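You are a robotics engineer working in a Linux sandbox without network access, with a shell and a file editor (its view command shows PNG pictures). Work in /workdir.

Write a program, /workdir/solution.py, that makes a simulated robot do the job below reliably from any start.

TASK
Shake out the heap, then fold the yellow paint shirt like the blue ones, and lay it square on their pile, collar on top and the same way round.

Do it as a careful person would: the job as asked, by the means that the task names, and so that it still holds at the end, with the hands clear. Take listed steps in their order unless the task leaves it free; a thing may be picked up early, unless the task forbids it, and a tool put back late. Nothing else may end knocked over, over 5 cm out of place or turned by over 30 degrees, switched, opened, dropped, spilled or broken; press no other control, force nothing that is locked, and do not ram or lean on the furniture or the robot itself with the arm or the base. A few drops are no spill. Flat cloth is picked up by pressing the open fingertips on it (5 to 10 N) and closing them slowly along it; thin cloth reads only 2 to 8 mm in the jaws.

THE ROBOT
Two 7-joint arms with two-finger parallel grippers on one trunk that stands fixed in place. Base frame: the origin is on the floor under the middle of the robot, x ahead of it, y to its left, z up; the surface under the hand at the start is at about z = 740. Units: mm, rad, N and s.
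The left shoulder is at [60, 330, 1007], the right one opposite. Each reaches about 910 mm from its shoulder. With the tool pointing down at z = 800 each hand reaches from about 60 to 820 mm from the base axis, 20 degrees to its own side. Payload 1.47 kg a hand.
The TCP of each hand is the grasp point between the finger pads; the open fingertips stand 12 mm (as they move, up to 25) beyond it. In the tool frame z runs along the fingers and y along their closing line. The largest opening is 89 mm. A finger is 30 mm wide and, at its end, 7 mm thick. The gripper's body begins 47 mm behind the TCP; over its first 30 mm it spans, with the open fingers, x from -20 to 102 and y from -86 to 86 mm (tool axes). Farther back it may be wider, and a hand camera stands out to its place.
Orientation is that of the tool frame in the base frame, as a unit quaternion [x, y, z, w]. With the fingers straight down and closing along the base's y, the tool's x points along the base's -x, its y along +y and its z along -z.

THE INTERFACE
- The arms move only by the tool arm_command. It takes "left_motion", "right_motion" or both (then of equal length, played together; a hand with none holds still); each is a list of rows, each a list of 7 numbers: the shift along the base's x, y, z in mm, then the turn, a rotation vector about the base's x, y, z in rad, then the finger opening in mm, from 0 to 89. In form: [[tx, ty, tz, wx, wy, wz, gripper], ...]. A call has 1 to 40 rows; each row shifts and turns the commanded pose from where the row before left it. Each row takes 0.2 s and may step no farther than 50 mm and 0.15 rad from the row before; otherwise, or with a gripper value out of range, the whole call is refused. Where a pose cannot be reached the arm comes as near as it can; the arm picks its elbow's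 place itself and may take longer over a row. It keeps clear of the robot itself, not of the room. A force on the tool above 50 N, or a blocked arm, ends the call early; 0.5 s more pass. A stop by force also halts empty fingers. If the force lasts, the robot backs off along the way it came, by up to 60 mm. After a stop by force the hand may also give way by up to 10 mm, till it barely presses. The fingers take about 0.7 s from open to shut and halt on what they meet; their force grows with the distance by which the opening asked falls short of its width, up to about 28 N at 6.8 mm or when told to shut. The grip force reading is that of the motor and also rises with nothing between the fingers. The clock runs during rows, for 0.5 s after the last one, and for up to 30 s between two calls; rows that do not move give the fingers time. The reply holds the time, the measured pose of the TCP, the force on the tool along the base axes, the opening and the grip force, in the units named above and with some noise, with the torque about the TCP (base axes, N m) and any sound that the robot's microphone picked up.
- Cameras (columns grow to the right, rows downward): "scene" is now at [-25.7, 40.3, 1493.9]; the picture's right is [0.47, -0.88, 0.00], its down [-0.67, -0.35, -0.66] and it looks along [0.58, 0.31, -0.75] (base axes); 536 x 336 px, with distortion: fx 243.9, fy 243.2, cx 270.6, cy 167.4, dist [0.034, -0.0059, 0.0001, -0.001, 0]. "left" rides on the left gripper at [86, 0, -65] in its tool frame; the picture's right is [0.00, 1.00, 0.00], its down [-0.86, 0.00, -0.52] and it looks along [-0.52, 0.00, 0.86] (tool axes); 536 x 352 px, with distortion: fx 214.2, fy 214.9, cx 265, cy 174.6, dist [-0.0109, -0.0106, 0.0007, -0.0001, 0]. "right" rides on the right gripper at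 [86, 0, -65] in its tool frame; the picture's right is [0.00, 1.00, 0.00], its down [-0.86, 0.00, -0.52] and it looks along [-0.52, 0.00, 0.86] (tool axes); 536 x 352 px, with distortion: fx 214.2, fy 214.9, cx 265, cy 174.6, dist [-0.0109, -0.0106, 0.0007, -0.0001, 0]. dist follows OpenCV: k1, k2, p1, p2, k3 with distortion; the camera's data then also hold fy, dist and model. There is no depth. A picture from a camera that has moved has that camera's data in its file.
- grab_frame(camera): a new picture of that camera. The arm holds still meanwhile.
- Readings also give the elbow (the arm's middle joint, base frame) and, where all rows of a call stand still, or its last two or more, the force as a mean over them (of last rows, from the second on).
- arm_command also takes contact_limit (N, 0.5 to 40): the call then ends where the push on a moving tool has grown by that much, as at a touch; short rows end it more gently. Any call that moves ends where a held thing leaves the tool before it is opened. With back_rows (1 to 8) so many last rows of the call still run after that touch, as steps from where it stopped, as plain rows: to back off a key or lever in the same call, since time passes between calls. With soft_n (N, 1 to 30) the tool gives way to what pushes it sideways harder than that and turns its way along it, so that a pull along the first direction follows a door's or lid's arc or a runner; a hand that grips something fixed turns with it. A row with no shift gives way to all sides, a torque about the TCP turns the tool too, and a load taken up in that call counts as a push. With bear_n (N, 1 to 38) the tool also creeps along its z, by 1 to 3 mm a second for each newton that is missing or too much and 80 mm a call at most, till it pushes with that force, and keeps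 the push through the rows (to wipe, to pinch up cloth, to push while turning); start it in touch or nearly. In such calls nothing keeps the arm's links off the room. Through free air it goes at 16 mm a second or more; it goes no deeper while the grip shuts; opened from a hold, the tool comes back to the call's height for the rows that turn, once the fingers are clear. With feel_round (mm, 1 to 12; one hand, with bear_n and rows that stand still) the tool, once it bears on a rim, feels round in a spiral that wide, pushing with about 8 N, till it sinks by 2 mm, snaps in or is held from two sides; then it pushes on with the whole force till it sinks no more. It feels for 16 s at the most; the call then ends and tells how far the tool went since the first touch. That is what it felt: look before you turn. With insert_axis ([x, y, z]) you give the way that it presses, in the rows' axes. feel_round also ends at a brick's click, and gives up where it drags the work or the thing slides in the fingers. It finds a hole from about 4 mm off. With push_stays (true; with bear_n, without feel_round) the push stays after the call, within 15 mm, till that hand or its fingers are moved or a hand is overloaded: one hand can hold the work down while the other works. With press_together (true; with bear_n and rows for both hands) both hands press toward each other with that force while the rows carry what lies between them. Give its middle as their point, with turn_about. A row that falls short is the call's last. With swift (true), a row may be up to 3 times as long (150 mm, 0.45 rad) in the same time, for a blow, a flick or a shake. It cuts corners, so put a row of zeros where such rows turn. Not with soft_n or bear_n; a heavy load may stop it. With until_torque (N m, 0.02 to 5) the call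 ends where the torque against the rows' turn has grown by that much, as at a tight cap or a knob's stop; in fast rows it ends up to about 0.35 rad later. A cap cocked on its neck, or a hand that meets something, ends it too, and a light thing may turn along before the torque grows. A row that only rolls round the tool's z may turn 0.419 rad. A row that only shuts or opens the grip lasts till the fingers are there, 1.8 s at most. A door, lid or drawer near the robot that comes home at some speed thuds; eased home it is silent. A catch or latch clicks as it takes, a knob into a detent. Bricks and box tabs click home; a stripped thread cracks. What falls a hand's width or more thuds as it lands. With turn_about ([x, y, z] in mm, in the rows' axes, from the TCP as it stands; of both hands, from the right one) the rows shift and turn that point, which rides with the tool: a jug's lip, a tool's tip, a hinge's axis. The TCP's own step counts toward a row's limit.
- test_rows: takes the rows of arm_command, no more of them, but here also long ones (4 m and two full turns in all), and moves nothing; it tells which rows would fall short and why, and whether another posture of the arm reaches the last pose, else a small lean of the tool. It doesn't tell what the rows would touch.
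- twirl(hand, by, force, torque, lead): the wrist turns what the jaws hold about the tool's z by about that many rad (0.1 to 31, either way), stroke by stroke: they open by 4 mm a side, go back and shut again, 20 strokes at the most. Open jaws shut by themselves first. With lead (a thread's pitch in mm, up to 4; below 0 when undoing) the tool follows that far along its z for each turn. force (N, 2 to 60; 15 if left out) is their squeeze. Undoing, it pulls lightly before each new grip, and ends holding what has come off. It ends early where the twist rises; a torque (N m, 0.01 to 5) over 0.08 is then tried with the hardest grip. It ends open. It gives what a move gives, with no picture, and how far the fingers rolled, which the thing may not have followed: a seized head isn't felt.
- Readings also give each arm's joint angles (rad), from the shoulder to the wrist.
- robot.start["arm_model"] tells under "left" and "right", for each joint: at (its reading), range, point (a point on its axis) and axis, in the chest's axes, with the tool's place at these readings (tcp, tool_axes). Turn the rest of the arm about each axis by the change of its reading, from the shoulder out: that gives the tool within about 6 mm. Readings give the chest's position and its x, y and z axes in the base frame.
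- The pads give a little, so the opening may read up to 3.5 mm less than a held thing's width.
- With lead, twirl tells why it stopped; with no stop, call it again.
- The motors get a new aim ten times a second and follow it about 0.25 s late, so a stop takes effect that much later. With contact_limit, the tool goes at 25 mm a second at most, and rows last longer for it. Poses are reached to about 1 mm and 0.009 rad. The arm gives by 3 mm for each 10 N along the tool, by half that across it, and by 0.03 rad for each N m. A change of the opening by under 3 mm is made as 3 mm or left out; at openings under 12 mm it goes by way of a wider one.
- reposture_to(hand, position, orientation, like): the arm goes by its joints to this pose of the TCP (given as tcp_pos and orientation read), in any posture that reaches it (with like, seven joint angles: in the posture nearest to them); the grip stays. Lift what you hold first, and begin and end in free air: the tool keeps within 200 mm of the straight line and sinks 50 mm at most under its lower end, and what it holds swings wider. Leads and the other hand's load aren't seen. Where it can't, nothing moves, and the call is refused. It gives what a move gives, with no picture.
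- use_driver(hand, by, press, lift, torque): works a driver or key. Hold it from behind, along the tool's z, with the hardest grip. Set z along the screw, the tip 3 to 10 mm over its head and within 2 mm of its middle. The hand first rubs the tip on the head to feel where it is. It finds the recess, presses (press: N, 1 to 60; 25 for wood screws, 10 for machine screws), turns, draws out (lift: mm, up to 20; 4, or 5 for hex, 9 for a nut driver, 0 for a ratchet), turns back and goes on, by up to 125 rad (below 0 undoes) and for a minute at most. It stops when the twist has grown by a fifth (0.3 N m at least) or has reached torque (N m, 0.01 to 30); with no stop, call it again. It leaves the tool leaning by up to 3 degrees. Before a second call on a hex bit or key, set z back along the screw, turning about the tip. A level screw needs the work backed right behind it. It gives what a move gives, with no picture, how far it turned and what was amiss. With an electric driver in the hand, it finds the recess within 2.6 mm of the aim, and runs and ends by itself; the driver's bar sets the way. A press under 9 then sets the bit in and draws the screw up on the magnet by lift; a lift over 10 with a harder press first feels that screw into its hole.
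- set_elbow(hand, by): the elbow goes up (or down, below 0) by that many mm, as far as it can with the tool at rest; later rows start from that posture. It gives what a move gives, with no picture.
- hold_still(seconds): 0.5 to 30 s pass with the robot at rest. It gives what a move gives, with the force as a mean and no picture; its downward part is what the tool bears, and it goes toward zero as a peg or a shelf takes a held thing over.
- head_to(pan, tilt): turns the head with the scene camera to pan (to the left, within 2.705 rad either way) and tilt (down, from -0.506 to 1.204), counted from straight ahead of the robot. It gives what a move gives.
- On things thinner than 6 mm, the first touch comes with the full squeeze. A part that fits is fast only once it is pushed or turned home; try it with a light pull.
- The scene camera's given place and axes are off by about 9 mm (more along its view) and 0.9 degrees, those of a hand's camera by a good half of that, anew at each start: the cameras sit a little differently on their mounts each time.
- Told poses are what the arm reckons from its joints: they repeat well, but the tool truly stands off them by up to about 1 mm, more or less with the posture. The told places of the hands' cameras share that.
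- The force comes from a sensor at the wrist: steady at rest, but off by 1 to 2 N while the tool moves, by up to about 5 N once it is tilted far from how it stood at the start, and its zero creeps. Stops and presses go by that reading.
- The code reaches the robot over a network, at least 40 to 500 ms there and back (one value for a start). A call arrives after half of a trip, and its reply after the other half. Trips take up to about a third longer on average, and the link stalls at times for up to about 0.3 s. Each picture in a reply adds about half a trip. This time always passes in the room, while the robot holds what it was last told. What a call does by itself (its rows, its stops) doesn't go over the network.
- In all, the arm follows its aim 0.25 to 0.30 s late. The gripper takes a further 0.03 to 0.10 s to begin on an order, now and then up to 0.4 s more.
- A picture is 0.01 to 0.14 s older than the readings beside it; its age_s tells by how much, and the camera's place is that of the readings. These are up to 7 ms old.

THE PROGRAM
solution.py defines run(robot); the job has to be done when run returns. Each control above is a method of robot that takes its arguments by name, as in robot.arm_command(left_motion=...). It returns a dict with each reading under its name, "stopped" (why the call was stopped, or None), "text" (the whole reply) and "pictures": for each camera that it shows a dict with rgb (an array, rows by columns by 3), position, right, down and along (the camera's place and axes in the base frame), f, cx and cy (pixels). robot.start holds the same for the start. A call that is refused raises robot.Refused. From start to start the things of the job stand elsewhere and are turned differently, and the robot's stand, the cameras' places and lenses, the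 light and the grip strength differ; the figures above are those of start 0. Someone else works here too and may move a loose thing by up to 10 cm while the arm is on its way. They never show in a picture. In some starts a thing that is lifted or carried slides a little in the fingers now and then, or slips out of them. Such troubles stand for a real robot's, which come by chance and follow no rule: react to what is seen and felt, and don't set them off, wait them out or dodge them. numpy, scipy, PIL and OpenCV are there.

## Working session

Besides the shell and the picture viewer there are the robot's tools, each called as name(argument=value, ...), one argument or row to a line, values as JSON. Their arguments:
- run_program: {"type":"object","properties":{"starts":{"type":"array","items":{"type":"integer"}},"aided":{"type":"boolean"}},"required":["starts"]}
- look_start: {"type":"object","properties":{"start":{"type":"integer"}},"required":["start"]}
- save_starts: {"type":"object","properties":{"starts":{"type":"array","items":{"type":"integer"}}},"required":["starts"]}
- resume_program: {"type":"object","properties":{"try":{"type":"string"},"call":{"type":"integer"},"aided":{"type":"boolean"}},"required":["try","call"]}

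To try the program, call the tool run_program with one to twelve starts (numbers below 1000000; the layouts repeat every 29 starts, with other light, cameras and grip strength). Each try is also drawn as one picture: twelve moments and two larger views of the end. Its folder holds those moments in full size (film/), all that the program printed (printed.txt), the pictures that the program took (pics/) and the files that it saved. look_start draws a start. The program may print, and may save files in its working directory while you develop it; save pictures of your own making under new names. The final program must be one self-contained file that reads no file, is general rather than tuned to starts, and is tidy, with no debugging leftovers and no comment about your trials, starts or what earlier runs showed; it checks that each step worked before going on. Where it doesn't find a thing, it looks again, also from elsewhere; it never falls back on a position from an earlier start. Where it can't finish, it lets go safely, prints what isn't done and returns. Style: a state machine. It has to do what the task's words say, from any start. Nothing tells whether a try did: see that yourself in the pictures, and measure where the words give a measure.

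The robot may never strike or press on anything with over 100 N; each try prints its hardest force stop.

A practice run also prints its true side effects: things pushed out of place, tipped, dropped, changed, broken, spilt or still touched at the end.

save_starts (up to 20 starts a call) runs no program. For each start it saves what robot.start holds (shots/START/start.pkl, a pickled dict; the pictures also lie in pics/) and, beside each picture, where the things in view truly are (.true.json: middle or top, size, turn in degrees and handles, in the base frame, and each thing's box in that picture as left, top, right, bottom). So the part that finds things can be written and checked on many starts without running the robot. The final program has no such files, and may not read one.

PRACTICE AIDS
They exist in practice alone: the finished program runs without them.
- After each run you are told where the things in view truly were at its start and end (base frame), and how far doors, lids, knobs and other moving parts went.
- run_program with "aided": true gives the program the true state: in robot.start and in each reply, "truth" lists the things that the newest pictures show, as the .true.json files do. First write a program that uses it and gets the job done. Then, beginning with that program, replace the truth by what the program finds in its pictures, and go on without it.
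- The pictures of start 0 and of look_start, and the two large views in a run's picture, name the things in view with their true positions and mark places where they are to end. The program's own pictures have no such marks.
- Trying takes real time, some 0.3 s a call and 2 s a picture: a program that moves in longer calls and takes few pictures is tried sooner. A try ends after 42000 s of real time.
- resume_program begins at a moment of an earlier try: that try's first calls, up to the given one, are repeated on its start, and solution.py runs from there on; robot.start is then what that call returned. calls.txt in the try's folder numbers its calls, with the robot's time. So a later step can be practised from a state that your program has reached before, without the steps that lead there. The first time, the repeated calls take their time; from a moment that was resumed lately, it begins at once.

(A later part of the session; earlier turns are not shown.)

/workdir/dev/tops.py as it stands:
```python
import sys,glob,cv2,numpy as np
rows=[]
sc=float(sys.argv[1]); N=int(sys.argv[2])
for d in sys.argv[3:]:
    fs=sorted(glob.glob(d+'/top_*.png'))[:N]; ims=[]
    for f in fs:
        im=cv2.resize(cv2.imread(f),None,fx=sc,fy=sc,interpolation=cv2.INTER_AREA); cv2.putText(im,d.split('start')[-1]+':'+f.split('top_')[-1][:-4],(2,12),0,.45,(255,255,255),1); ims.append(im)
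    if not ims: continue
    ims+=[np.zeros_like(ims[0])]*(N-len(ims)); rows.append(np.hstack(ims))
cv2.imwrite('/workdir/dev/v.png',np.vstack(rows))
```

View /workdir/dev/v.png

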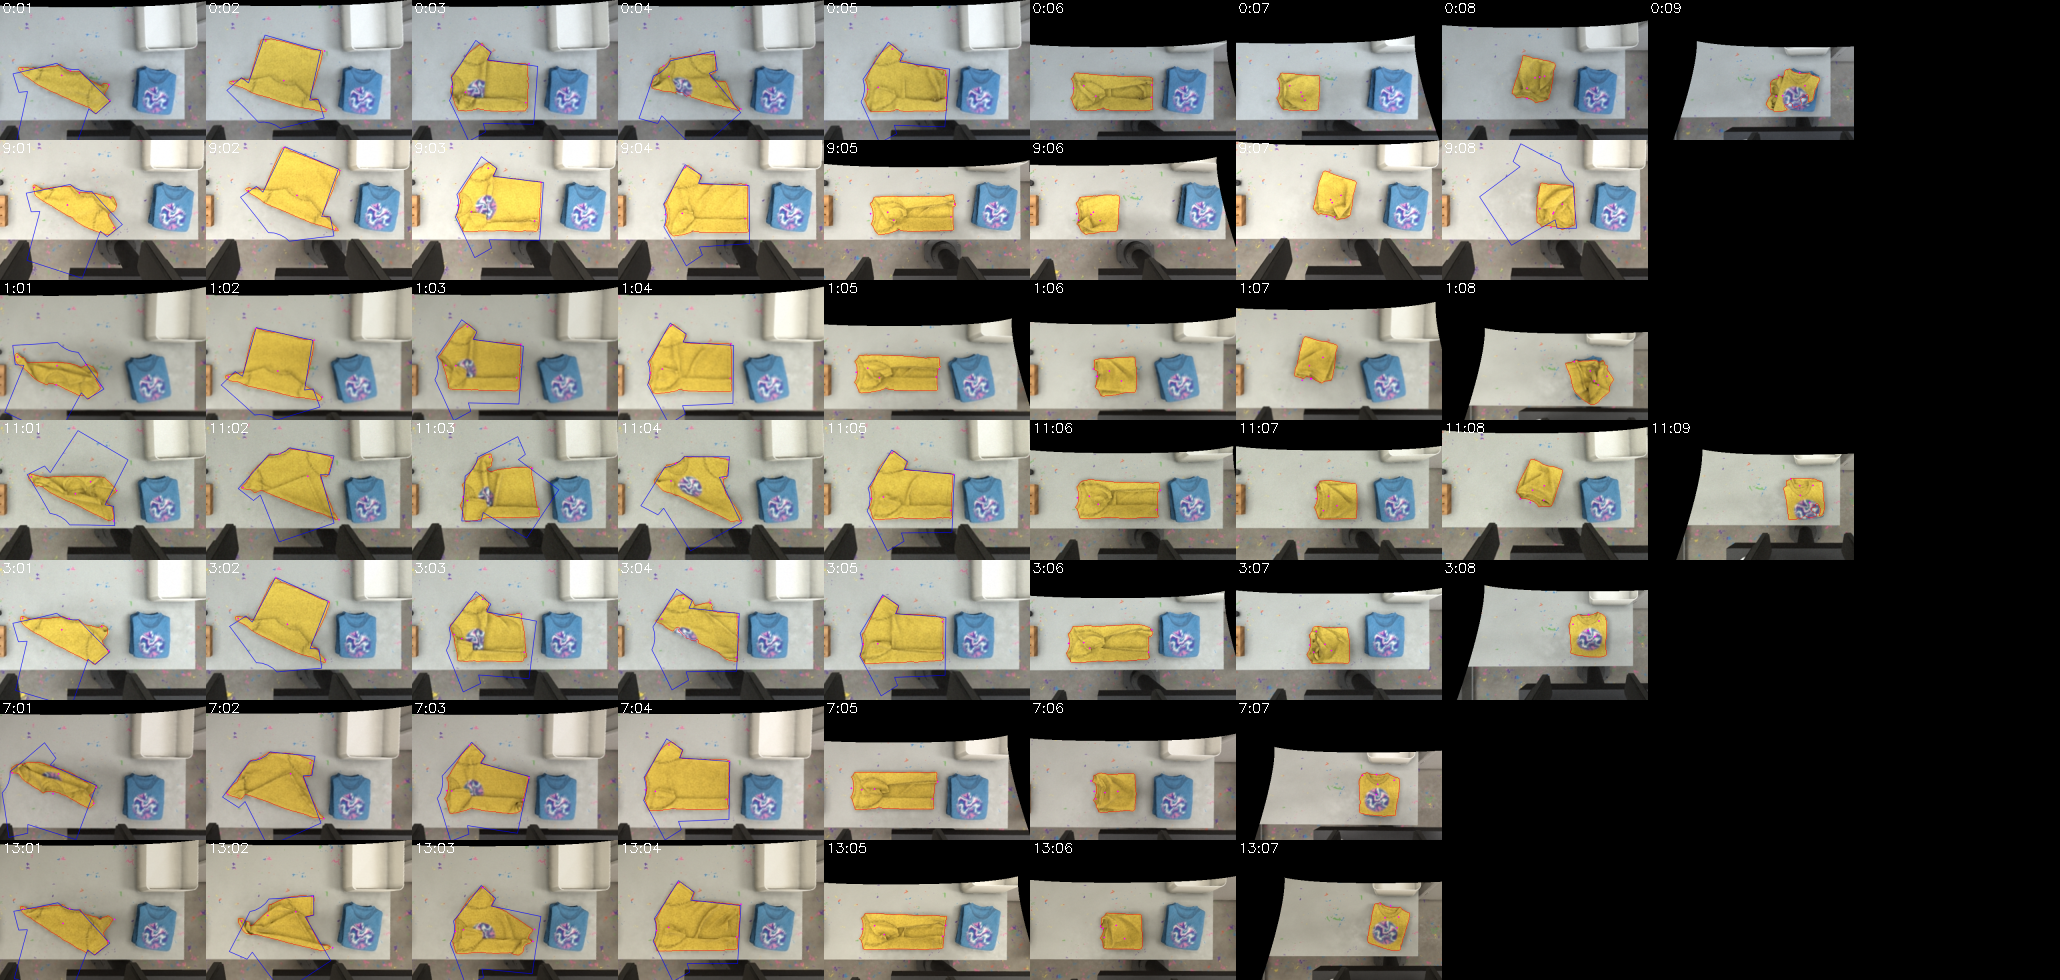

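```bash
cd /workdir
for s in 3 7 13; do echo "== $s"; grep '##' runs/008_start$s/detail.txt | cut -c1-170 | tail -14; done; ls runs/008_start7 runs/008_start7/film runs/008_start7/pics
```

```text
== 3
##  lay_by_side
##  span 327.1735151910011
##  assess
##  shares [1. 1. 1. 1.] near [72. 82. 85. 87. 91.]
## <5> score 0.50 area 101708 print 0 heading 89
##  fold_far_side
##  fold_in_half
## <6> strip 178 x 412 [[-87.0, 89.0], [-90.0, 92.0], [-90.0, 88.0], [-90.0, 91.0], [-90.0, 91.0]]
##  stack
## <7> parcel 178 x 212 [422. 232.] 90 pile [474.  64.] 0
##  hanging
##  laid
##  check
## <8> stacked 182 x 222 off [-4.  2.] turn 1
== 7
##  lay_by_side
##  span 350.5141419187917
##  assess
##  shares [1.   1.   0.92 1.  ] near [ 96.  97.  98. 100. 107.]
## <4> score 0.55 area 110804 print 0 heading 89
##  fold_far_side
##  fold_in_half
## <5> strip 182 x 416 [[-92.0, 90.0], [-92.0, 92.0], [-90.0, 92.0], [-90.0, 92.0], [-97.0, 91.0]]
##  stack
## <6> parcel 187 x 214 [389. 270.] 92 pile [367.  92.] -3
##  hanging
##  laid
##  check
## <7> stacked 192 x 215 off [ 7. 12.] turn -1
== 13
##  lay_by_side
##  span 329.8398627108286
##  assess
##  shares [1. 1. 1. 1.] near [ 79.  86.  91.  97. 102.]
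## <4> score 0.56 area 108420 print 0 heading 87
##  fold_far_side
##  fold_in_half
## <5> strip 172 x 422 [[-83.0, 83.0], [-86.0, 84.0], [-86.0, 89.0], [-89.0, 89.0], [-90.0, 90.0]]
##  stack
## <6> parcel 176 x 209 [389. 238.] 88 pile [414.  40.] -9
##  hanging
##  laid
##  check
## <7> stacked 179 x 218 off [1. 2.] turn -4
runs/008_start7:
calls.txt
detail.txt
film
film.png
pics
printed.txt
scene_012.png
scene_020.png
scene_028.png
scene_045.png
scene_047.png
scene_050.png
solution.py
top_01.png
top_02.png
top_03.png
top_04.png
top_05.png
top_06.png
top_07.png
truth_01.pkl
truth_02.pkl
truth_03.pkl
truth_04.pkl
truth_05.pkl
truth_06.pkl
truth_07.pkl

runs/008_start7/film:
00_0s.png
01_14s.png
02_34s.png
03_49s.png
04_62s.png
05_69s.png
06_85s.png
07_99s.png
08_112s.png
09_126s.png
10_138s.png
11_143s.png

runs/008_start7/pics:
000_left.json
000_left.png
000_right.json
000_right.png
000_scene.json
000_scene.png
002_left.json
002_left.png
011_left.json
011_left.png
017_scene.json
017_scene.png
021_left.json
021_left.png
028_scene.json
028_scene.png
032_left.json
032_left.png
039_scene.json
039_scene.png
043_left.json
043_left.png
050_left.json
050_left.png
057_left.json
057_left.png
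062_scene.json
062_scene.png
064_scene.json
064_scene.png
066_left.json
066_left.png
067_scene.json
067_scene.png
```

View /workdir/runs/008_start7/film.png

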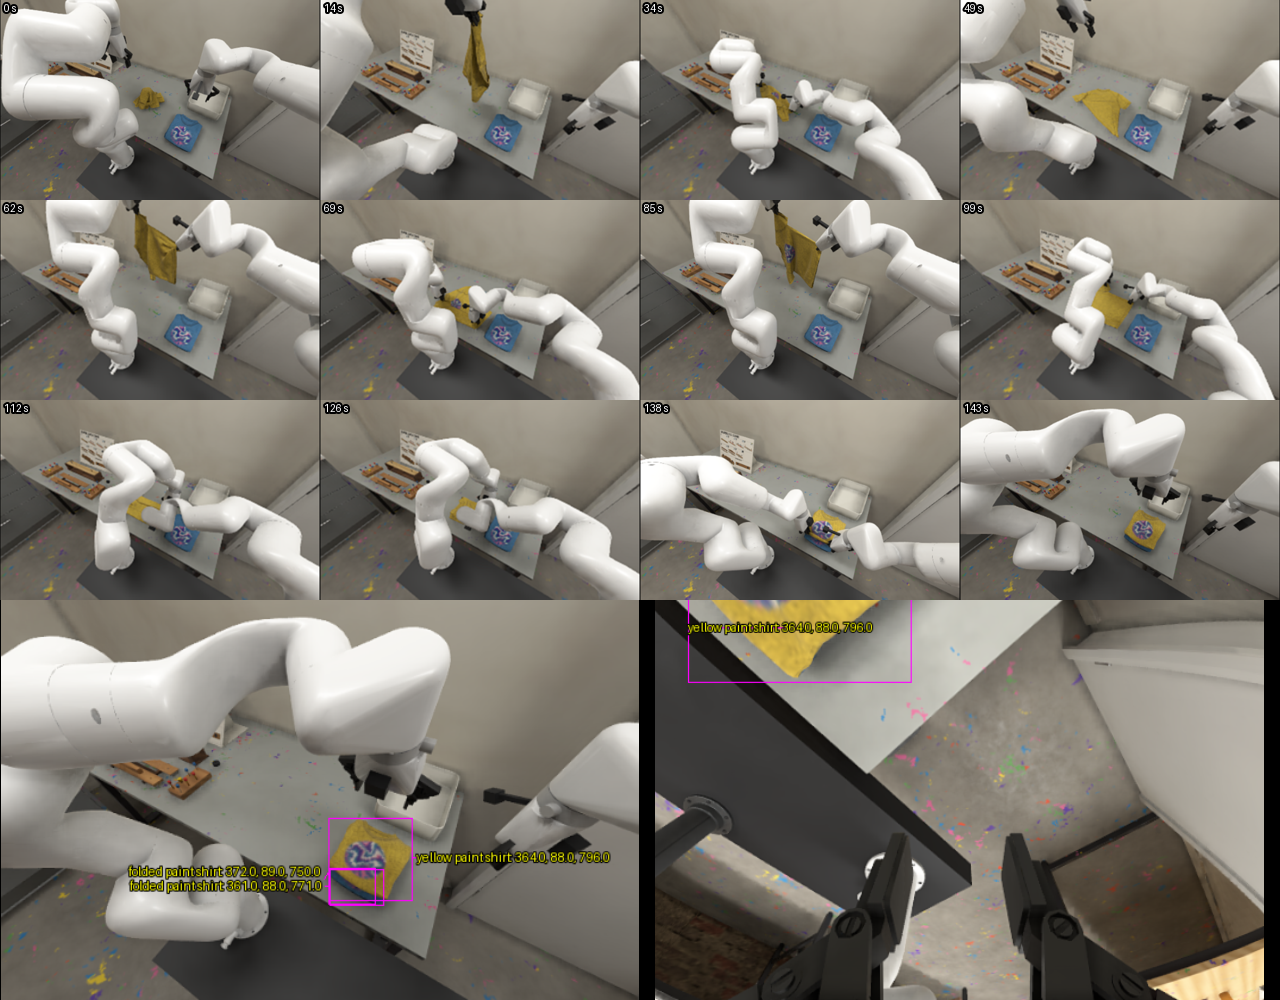

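```bash
cd /workdir && cat > dev/ends.py <<'E'
import sys,glob,cv2,pickle,numpy as np
sys.path[:0]=['/workdir/dev']
from geo import load_pic
rows=[]
for d in sys.argv[1:]:
    L=sorted(glob.glob(d+'/pics/*left.png'))[-1]; Sn=sorted(glob.glob(d+'/pics/*scene.png'))
    im=cv2.imread(L); hsv=cv2.cvtColor(im,cv2.COLOR_BGR2HSV); m=((hsv[...,0]>18)&(hsv[...,0]<35)&(hsv[...,1]>120)).astype(np.uint8)
    def crop(f,R):
        im=cv2.imread(f); hsv=cv2.cvtColor(im,cv2.COLOR_BGR2HSV); m=cv2.morphologyEx(((hsv[...,0]>20)&(hsv[...,0]<35)&(hsv[...,1]>120)).astype(np.uint8),cv2.MORPH_OPEN,np.ones((5,5)))
        ys,xs=np.nonzero(m); c=(float(np.median(xs)),float(np.median(ys))) if len(xs) else (200,150)
        return cv2.resize(cv2.getRectSubPix(im,(2*R,2*R),c),(400,400),interpolation=cv2.INTER_CUBIC)
    rows.append(np.hstack([crop(f,75) for f in Sn[-3:-1]]+[crop(Sn[-1],55),crop(L,90)]))
cv2.imwrite('/workdir/dev/v.png',np.vstack(rows))
E
python3 dev/ends.py runs/008_start{3,7,13}; python3 - <<'E'
import pickle,glob,json
for s in (3,7,13):
    f=sorted(glob.glob(f'/workdir/runs/008_start{s}/truth_*.pkl'))[-1]
    print(pickle.load(open(f,'rb')))
th=json.load(open('/workdir/shots/7/pics/000_scene.true.json'))['things']
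for t in th:
    if 'folded' in t['name']: print(t)
E
```

```text
{'name': 'yellow paint shirt', 'centre': [463.0, 64.0, 797.0], 'corners': [[382.0, 155.0, 800.0], [376.0, -27.0, 801.0], [569.0, -21.0, 791.0], [564.0, 153.0, 796.0]], 'top_z': 820.0, 'own_corners': [[527.0, 144.0, 783.0], [544.0, 13.0, 789.0], [495.0, 68.0, 801.0], [466.0, 35.0, 805.0]], 'lies_open': 0.28, 'neck': [577.0, 67.0, 783.0]}
{'name': 'yellow paint shirt', 'centre': [364.0, 88.0, 796.0], 'corners': [[266.0, -3.0, 797.0], [457.0, -21.0, 784.0], [478.0, 174.0, 795.0], [280.0, 186.0, 799.0]], 'top_z': 817.0, 'own_corners': [[471.0, 166.0, 783.0], [447.0, 8.0, 789.0], [428.0, 89.0, 793.0], [376.0, 98.0, 792.0]], 'lies_open': 0.29, 'neck': [476.0, 96.0, 782.0]}
{'name': 'yellow paint shirt', 'centre': [404.0, 37.0, 796.0], 'corners': [[299.0, -28.0, 795.0], [487.0, -78.0, 790.0], [532.0, 105.0, 796.0], [338.0, 140.0, 794.0]], 'top_z': 817.0, 'own_corners': [[527.0, 78.0, 788.0], [464.0, -13.0, 795.0], [461.0, 53.0, 804.0], [410.0, -7.0, 790.0]], 'lies_open': 0.27, 'neck': [519.0, 27.0, 783.0]}
{'name': 'folded paint shirt', 'centre': [361.0, 88.0, 771.0], 'size': [189.0, 229.0, 21.0], 'yaw': -92.0, 'tilt': 0, 'foot_top_z': [761.0, 782.0], 'box': [275, 192, 340, 256]}
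{'name': 'folded paint shirt', 'centre': [371.0, 89.0, 750.0], 'size': [189.0, 229.0, 21.0], 'yaw': -95.0, 'tilt': 0, 'foot_top_z': [738.0, 762.0], 'box': [275, 204, 314, 255]}
```

View /workdir/dev/v.png

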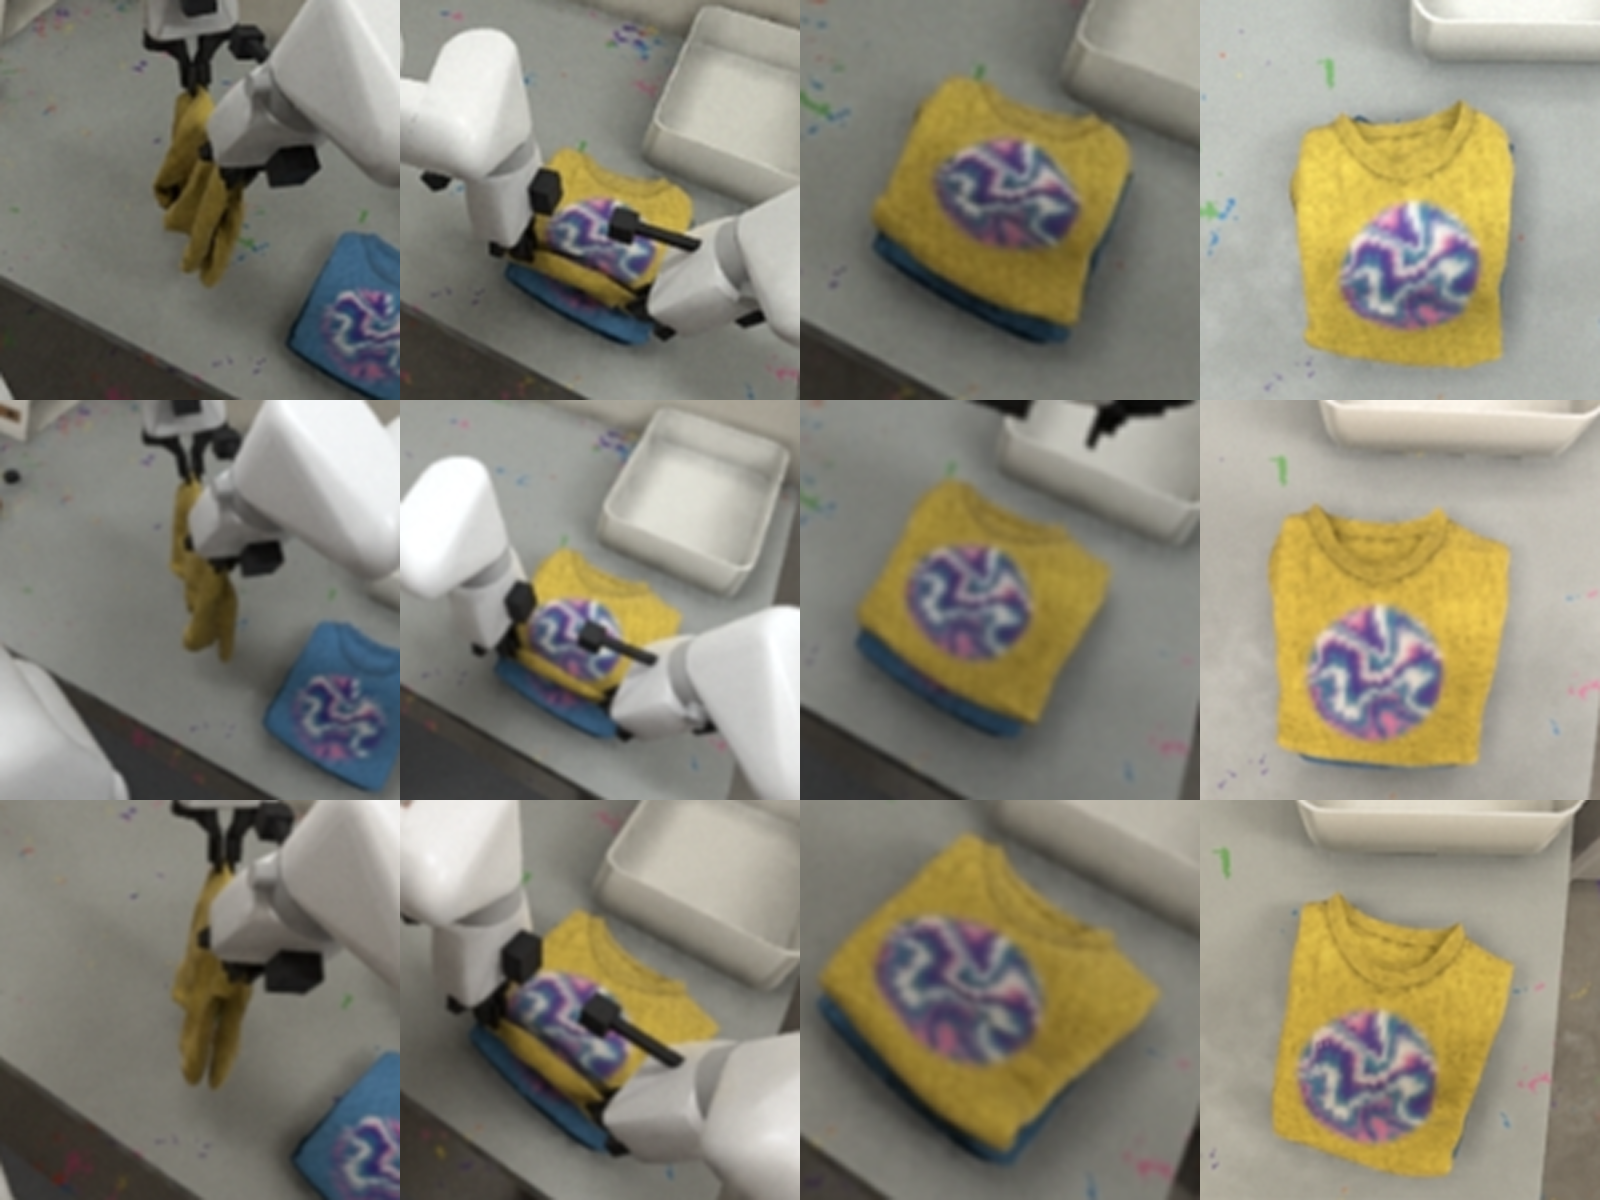

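```bash
cd /workdir && python3 dev/tops.py 0.5 8 runs/008_start{4,14,17,6,24}; for s in 6 24 17; do echo "== $s"; grep '##' runs/008_start$s/detail.txt | grep -v assess | cut -c1-120 | head -40; done
```

```text
== 6
##  survey
##  front 208.0 pile [361.59405518 -72.94058228] 5.710593700408933 105
##  shake_out
##  shares [0.21 0.96 0.08 0.58] near [-93. -44.   4.  48.  80.]
## <1> score 0.23 area 58392 print 0 heading 234
##  lay_by_ends
##  span 487.1917292614994
##  shares [0.11 0.87 0.96 1.  ] near [-102.  -22.   47.  107.  184.]
## <2> score 0.43 area 80260 print 0 heading 38
##  lay_by_side
##  interrupted the cloth is not in the fingers
##  recover
##  shares [0.21 0.96 0.79 1.  ] near [-95. -27.  47. 108. 182.]
## <3> score 0.41 area 79360 print 0 heading 38
##  lay_by_side
##  span 322.01505941798985
##  shares [0.95 1.   0.75 0.11] near [ 66.  76.  76. 113. 114.]
## <4> score 0.37 area 94536 print 2624 heading 81
##  lay_by_side
##  span 331.339981499801
##  shares [0.   0.65 0.62 1.  ] near [ 91.  97.  97. 100. 108.]
## <5> score 0.33 area 98392 print 0 heading 92
##  lay_by_ends
##  span 470.3338731945374
##  shares [0.   0.22 0.46 0.  ] near [ -0.  74. 186. 252.  -0.]
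## <6> score 0.25 area 69284 print 0 heading 170
== 24
##  survey
##  front 200.0 pile [ 355. -105.] 0.0 105
##  shake_out
##  shares [0.   0.   0.79 0.58] near [ -0.  -0.  -0. 143. 222.]
## <1> score 0.20 area 55660 print 0 heading -22
##  lay_by_ends
##  span 473.2252599711842
##  shares [0.37 1.   0.38 0.  ] near [ 106.    4.  -78. -169.   -0.]
## <2> score 0.25 area 40168 print 0 heading 126
##  lay_by_ends
##  span 481.67859472838387
##  shares [0.   0.3  1.   0.63] near [ -0. -70. -20.  21.  69.]
## <3> score 0.28 area 56592 print 0 heading 49
##  lay_by_ends
##  span 488.899032707683
##  shares [0.   0.39 1.   0.84] near [ -0. -73.  -3.  59. 109.]
## <4> score 0.34 area 64876 print 0 heading 39
##  lay_by_side
##  span 333.38982892589195
##  shares [0.   0.26 0.75 0.74] near [28. 80. 76. 76. 84.]
## <5> score 0.27 area 83744 print 2924 heading 88
== 17
##  survey
##  front 204.0 pile [368.64865112  91.10810852] 9.462321281433113 206.02299903845403
##  shake_out
##  shares [0.   0.   0.54 0.84] near [ -0.  -0.  -0. 111. 222.]
## <1> score 0.20 area 53748 print 0 heading -12
##  lay_by_ends
##  span 464.3616295758916
##  shares [0.95 0.96 0.33 0.  ] near [158. 161. 233. -30.  -0.]
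## <2> score 0.37 area 99420 print 0 heading 159
##  lay_by_side
##  span 310.795105847987
##  shares [1.   1.   0.92 0.  ] near [  94.   89.   84.   69. -129.]
## <3> score 0.43 area 86404 print 0 heading 93
##  lay_by_side
##  span 347.604834052793
##  shares [1. 1. 1. 1.] near [ 96.  99.  97. 102. 108.]
## <4> score 0.56 area 111468 print 0 heading 90
##  fold_far_side
##  interrupted the cloth is not in the fingers
##  recover
##  shares [1. 1. 1. 1.] near [ 94.  99.  99. 103. 109.]
## <5> score 0.55 area 111248 print 0 heading 90
##  fold_far_side
##  interrupted the cloth is not in the fingers
##  recover
##  shares [1. 1. 1. 1.] near [ 94.  98.  95. 103. 110.]
## <6> score 0.56 area 111284 print 0 heading 89
##  fold_far_side
##  fold_in_half
## <7> strip 194 x 424 [[-99.0, 99.0], [-99.0, 99.0], [-95.0, 95.0], [-97.0, 97.0], [-105.0, 97.0]]
##  stack
## <8> parcel 198 x 217 [403. 252.] 90 pile [368.  90.] 9
##  hanging
##  laid
##  check
## <9> stacked 182 x 339 off [-38. -16.] turn -37
```

View /workdir/dev/v.png

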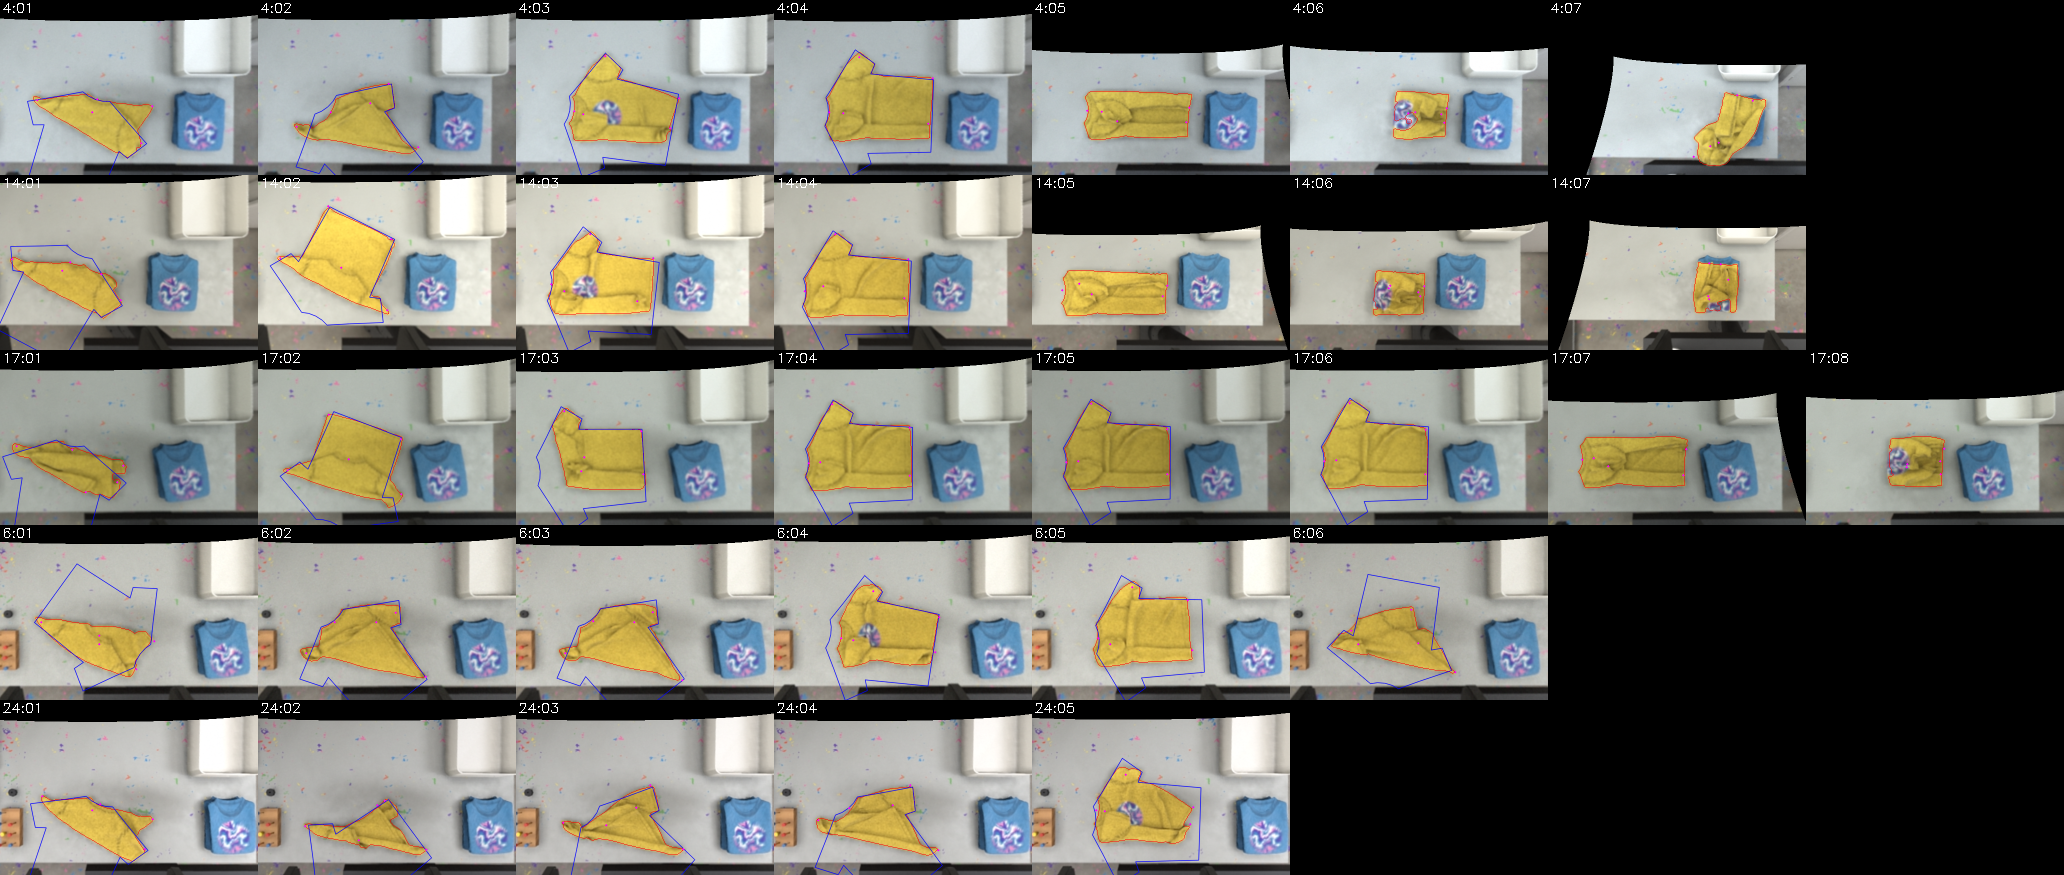

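```bash
cd /workdir && python3 - <<'E'
import pickle,glob
for s in (0,1,3,4,6,7,9,11,13,14,17,24):
    T=[pickle.load(open(f,'rb')) for f in sorted(glob.glob(f'runs/008_start{s}/truth_*.pkl'))]
    print(s,' '.join('%.2f/%d'%(t['lies_open'],t['top_z']-740) for t in T))
E
grep -A9 '##  fold_far_side' runs/008_start17/detail.txt | grep -v own | cut -c1-190; grep -B8 'interrupted' runs/008_start6/detail.txt | cut -c1-190;  grep -B14 'interrupted' runs/008_start9/detail.txt | grep -v own| cut -c1-190
```

```text
0 0.37/39 0.69/25 0.67/49 0.47/45 0.70/35 0.49/35 0.26/65 0.27/68 0.31/79
1 0.34/51 0.70/27 0.69/31 0.72/35 0.51/34 0.26/39 0.26/38 0.26/105
3 0.41/33 0.69/22 0.63/37 0.53/29 0.70/32 0.51/40 0.26/53 0.28/80
4 0.43/31 0.48/33 0.69/43 0.75/29 0.52/36 0.27/57 0.38/84
6 0.41/40 0.55/29 0.55/29 0.64/45 0.67/38 0.48/38
7 0.35/53 0.64/27 0.67/42 0.77/29 0.56/34 0.28/42 0.29/77
9 0.39/42 0.70/25 0.76/41 0.72/37 0.50/36 0.26/50 0.27/49 0.27/54
11 0.39/50 0.68/26 0.67/38 0.57/37 0.73/24 0.53/43 0.28/42 0.28/40 0.27/87
13 0.43/32 0.46/38 0.60/41 0.75/27 0.51/33 0.26/41 0.27/77
14 0.37/38 0.69/31 0.69/40 0.71/29 0.51/34 0.26/66 0.25/114
17 0.38/38 0.67/24 0.58/47 0.75/27 0.75/27 0.74/27 0.55/32 0.30/64 0.41/102
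24 0.41/39 0.31/42 0.42/35 0.48/34 0.59/41
##  fold_far_side
[33] pinch real 2402 clock 95.0 rows 7 
      l [635.8, 551.6, 771.6] F [-0.1, 0.8, 0.0] w 46.4 0.1 q [2.16, -0.95, -2.31, 1.53, -0.77, 1.02, 1.62]
      r [549.6, 269.6, 774.4] F [0.7, 0.2, 0.3] w 47.2 0.0 q [0.85, 1.16, -0.05, 0.91, 0.45, 0.81, -1.0]
[34] pinch real 2459 clock 97.5 rows 9 
      l [617.4, 551.7, 767.3] F [0.8, 0.3, 6.3] w 2.5 27.9 q [2.1, -0.91, -2.3, 1.63, -0.79, 0.96, 1.64]
      r [530.3, 276.1, 771.4] F [0.8, -0.2, 7.2] w 0.0 22.4 q [0.88, 1.11, -0.04, 1.01, 0.46, 0.74, -1.0]
##  interrupted the cloth is not in the fingers
--
##  fold_far_side
[37] pinch real 2521 clock 104.0 rows 7 
      l [636.7, 551.1, 770.8] F [0.1, 0.1, 0.1] w 46.4 0.1 q [2.16, -0.96, -2.3, 1.52, -0.79, 1.03, 1.63]
      r [544.0, 267.6, 772.9] F [-0.4, -0.3, -1.3] w 46.8 0.1 q [0.82, 1.17, 0.06, 0.87, 0.14, 0.85, -0.65]
[38] pinch real 2575 clock 106.4 rows 9 
      l [617.5, 551.0, 767.0] F [1.7, 0.2, 6.4] w 2.9 27.7 q [2.1, -0.92, -2.28, 1.63, -0.81, 0.98, 1.65]
      r [526.8, 275.9, 770.8] F [1.3, -0.4, 6.0] w 0.4 27.9 q [0.85, 1.13, 0.06, 0.95, 0.13, 0.79, -0.62]
##  interrupted the cloth is not in the fingers
--
##  fold_far_side
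[41] pinch real 2648 clock 113.3 rows 7 
      l [638.8, 552.0, 770.9] F [0.2, 0.4, 0.0] w 46.4 0.1 q [2.17, -0.96, -2.31, 1.51, -0.78, 1.03, 1.62]
      r [541.3, 270.8, 775.4] F [-0.3, 0.3, 0.7] w 44.3 0.1 q [0.78, 1.16, 0.14, 0.89, 0.16, 0.83, -0.84]
[42] pinch real 2711 clock 115.9 rows 9 
      l [620.6, 551.7, 767.1] F [0.2, 0.2, 7.1] w 2.9 28.2 q [2.11, -0.92, -2.29, 1.61, -0.8, 0.98, 1.64]
      r [521.9, 276.5, 771.1] F [0.8, -0.5, 7.0] w 1.4 27.8 q [0.79, 1.11, 0.14, 1.01, 0.17, 0.74, -0.82]
[43] fold_far_side real 2804 clock 119.4 rows 10 
[17] pinch real 1202 clock 46.2 rows 6 
      l [516.8, 241.8, 771.5] F [-0.6, -0.7, 0.6] w 45.9 0.1 q [0.04, 0.33, 0.15, 2.26, -0.08, 0.56, 0.92]
      r [268.5, 146.2, 771.2] F [-0.4, -0.3, 0.1] w 47.1 0.0 q [0.59, 0.55, 0.59, 2.02, -0.46, 0.71, 0.81]
      own [[240, 128, 750], [459, 326, 748], [336, 606, 748], [499, 247, 741]] neck [460.0, 492.0, 746.0] open 0.55 top 769.0
[18] pinch real 1288 clock 48.7 rows 9 
      l [505.7, 257.9, 769.0] F [0.2, -1.7, 6.5] w 3.1 26.2 q [0.01, 0.29, 0.14, 2.33, -0.08, 0.52, 0.88]
      r [257.7, 163.3, 768.2] F [0.4, -1.3, 7.2] w 0.0 20.6 q [0.64, 0.58, 0.58, 1.98, -0.48, 0.71, 0.85]
      own [[241, 127, 742], [462, 325, 750], [336, 603, 749], [499, 252, 740]] neck [462.0, 487.0, 745.0] open 0.54 top 769.0
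##  interrupted the cloth is not in the fingers
## <7> parcel 183 x 216 [668. 284.] 168 pile [515. -42.] -9
[48] pinch real 3008 clock 128.3 rows 7 
      l [482.9, 402.4, 782.4] F [0.0, 0.2, -0.1] w 64.0 0.0 q [0.26, 0.26, -0.53, 2.35, 0.73, 0.7, 0.51]
      r [450.5, 245.7, 783.1] F [-0.1, 0.1, 0.4] w 63.6 0.0 q [0.74, 0.79, 0.26, 1.63, -0.38, 0.35, -0.16]
[49] pinch real 3128 clock 130.8 rows 9 
      l [514.9, 392.0, 769.9] F [-0.5, 0.8, 6.4] w 2.1 2.4 q [0.25, 0.37, -0.48, 2.25, 0.79, 0.7, 0.51]
      r [483.3, 244.9, 771.5] F [-0.5, 0.0, 3.3] w 2.5 6.8 q [0.7, 0.87, 0.28, 1.52, -0.37, 0.38, -0.22]
[50] stack real 3221 clock 132.6 rows 9 stopped in row 6 (left hand): the held thing left the tool; 
      l [565.3, 382.7, 893.7] F [-0.5, 0.1, 0.2] w 0.8 0.1 q [0.3, 0.33, -0.56, 1.88, 0.47, 1.15, 0.88]
      r [533.2, 226.1, 894.2] F [-0.3, -0.3, -0.5] w 2.5 6.4 q [0.5, 0.81, 0.49, 1.28, -0.2, 0.79, -0.46]
##  interrupted stopped in row 6 (left hand): the held thing left the tool; the commanded pose is now the measured one
```

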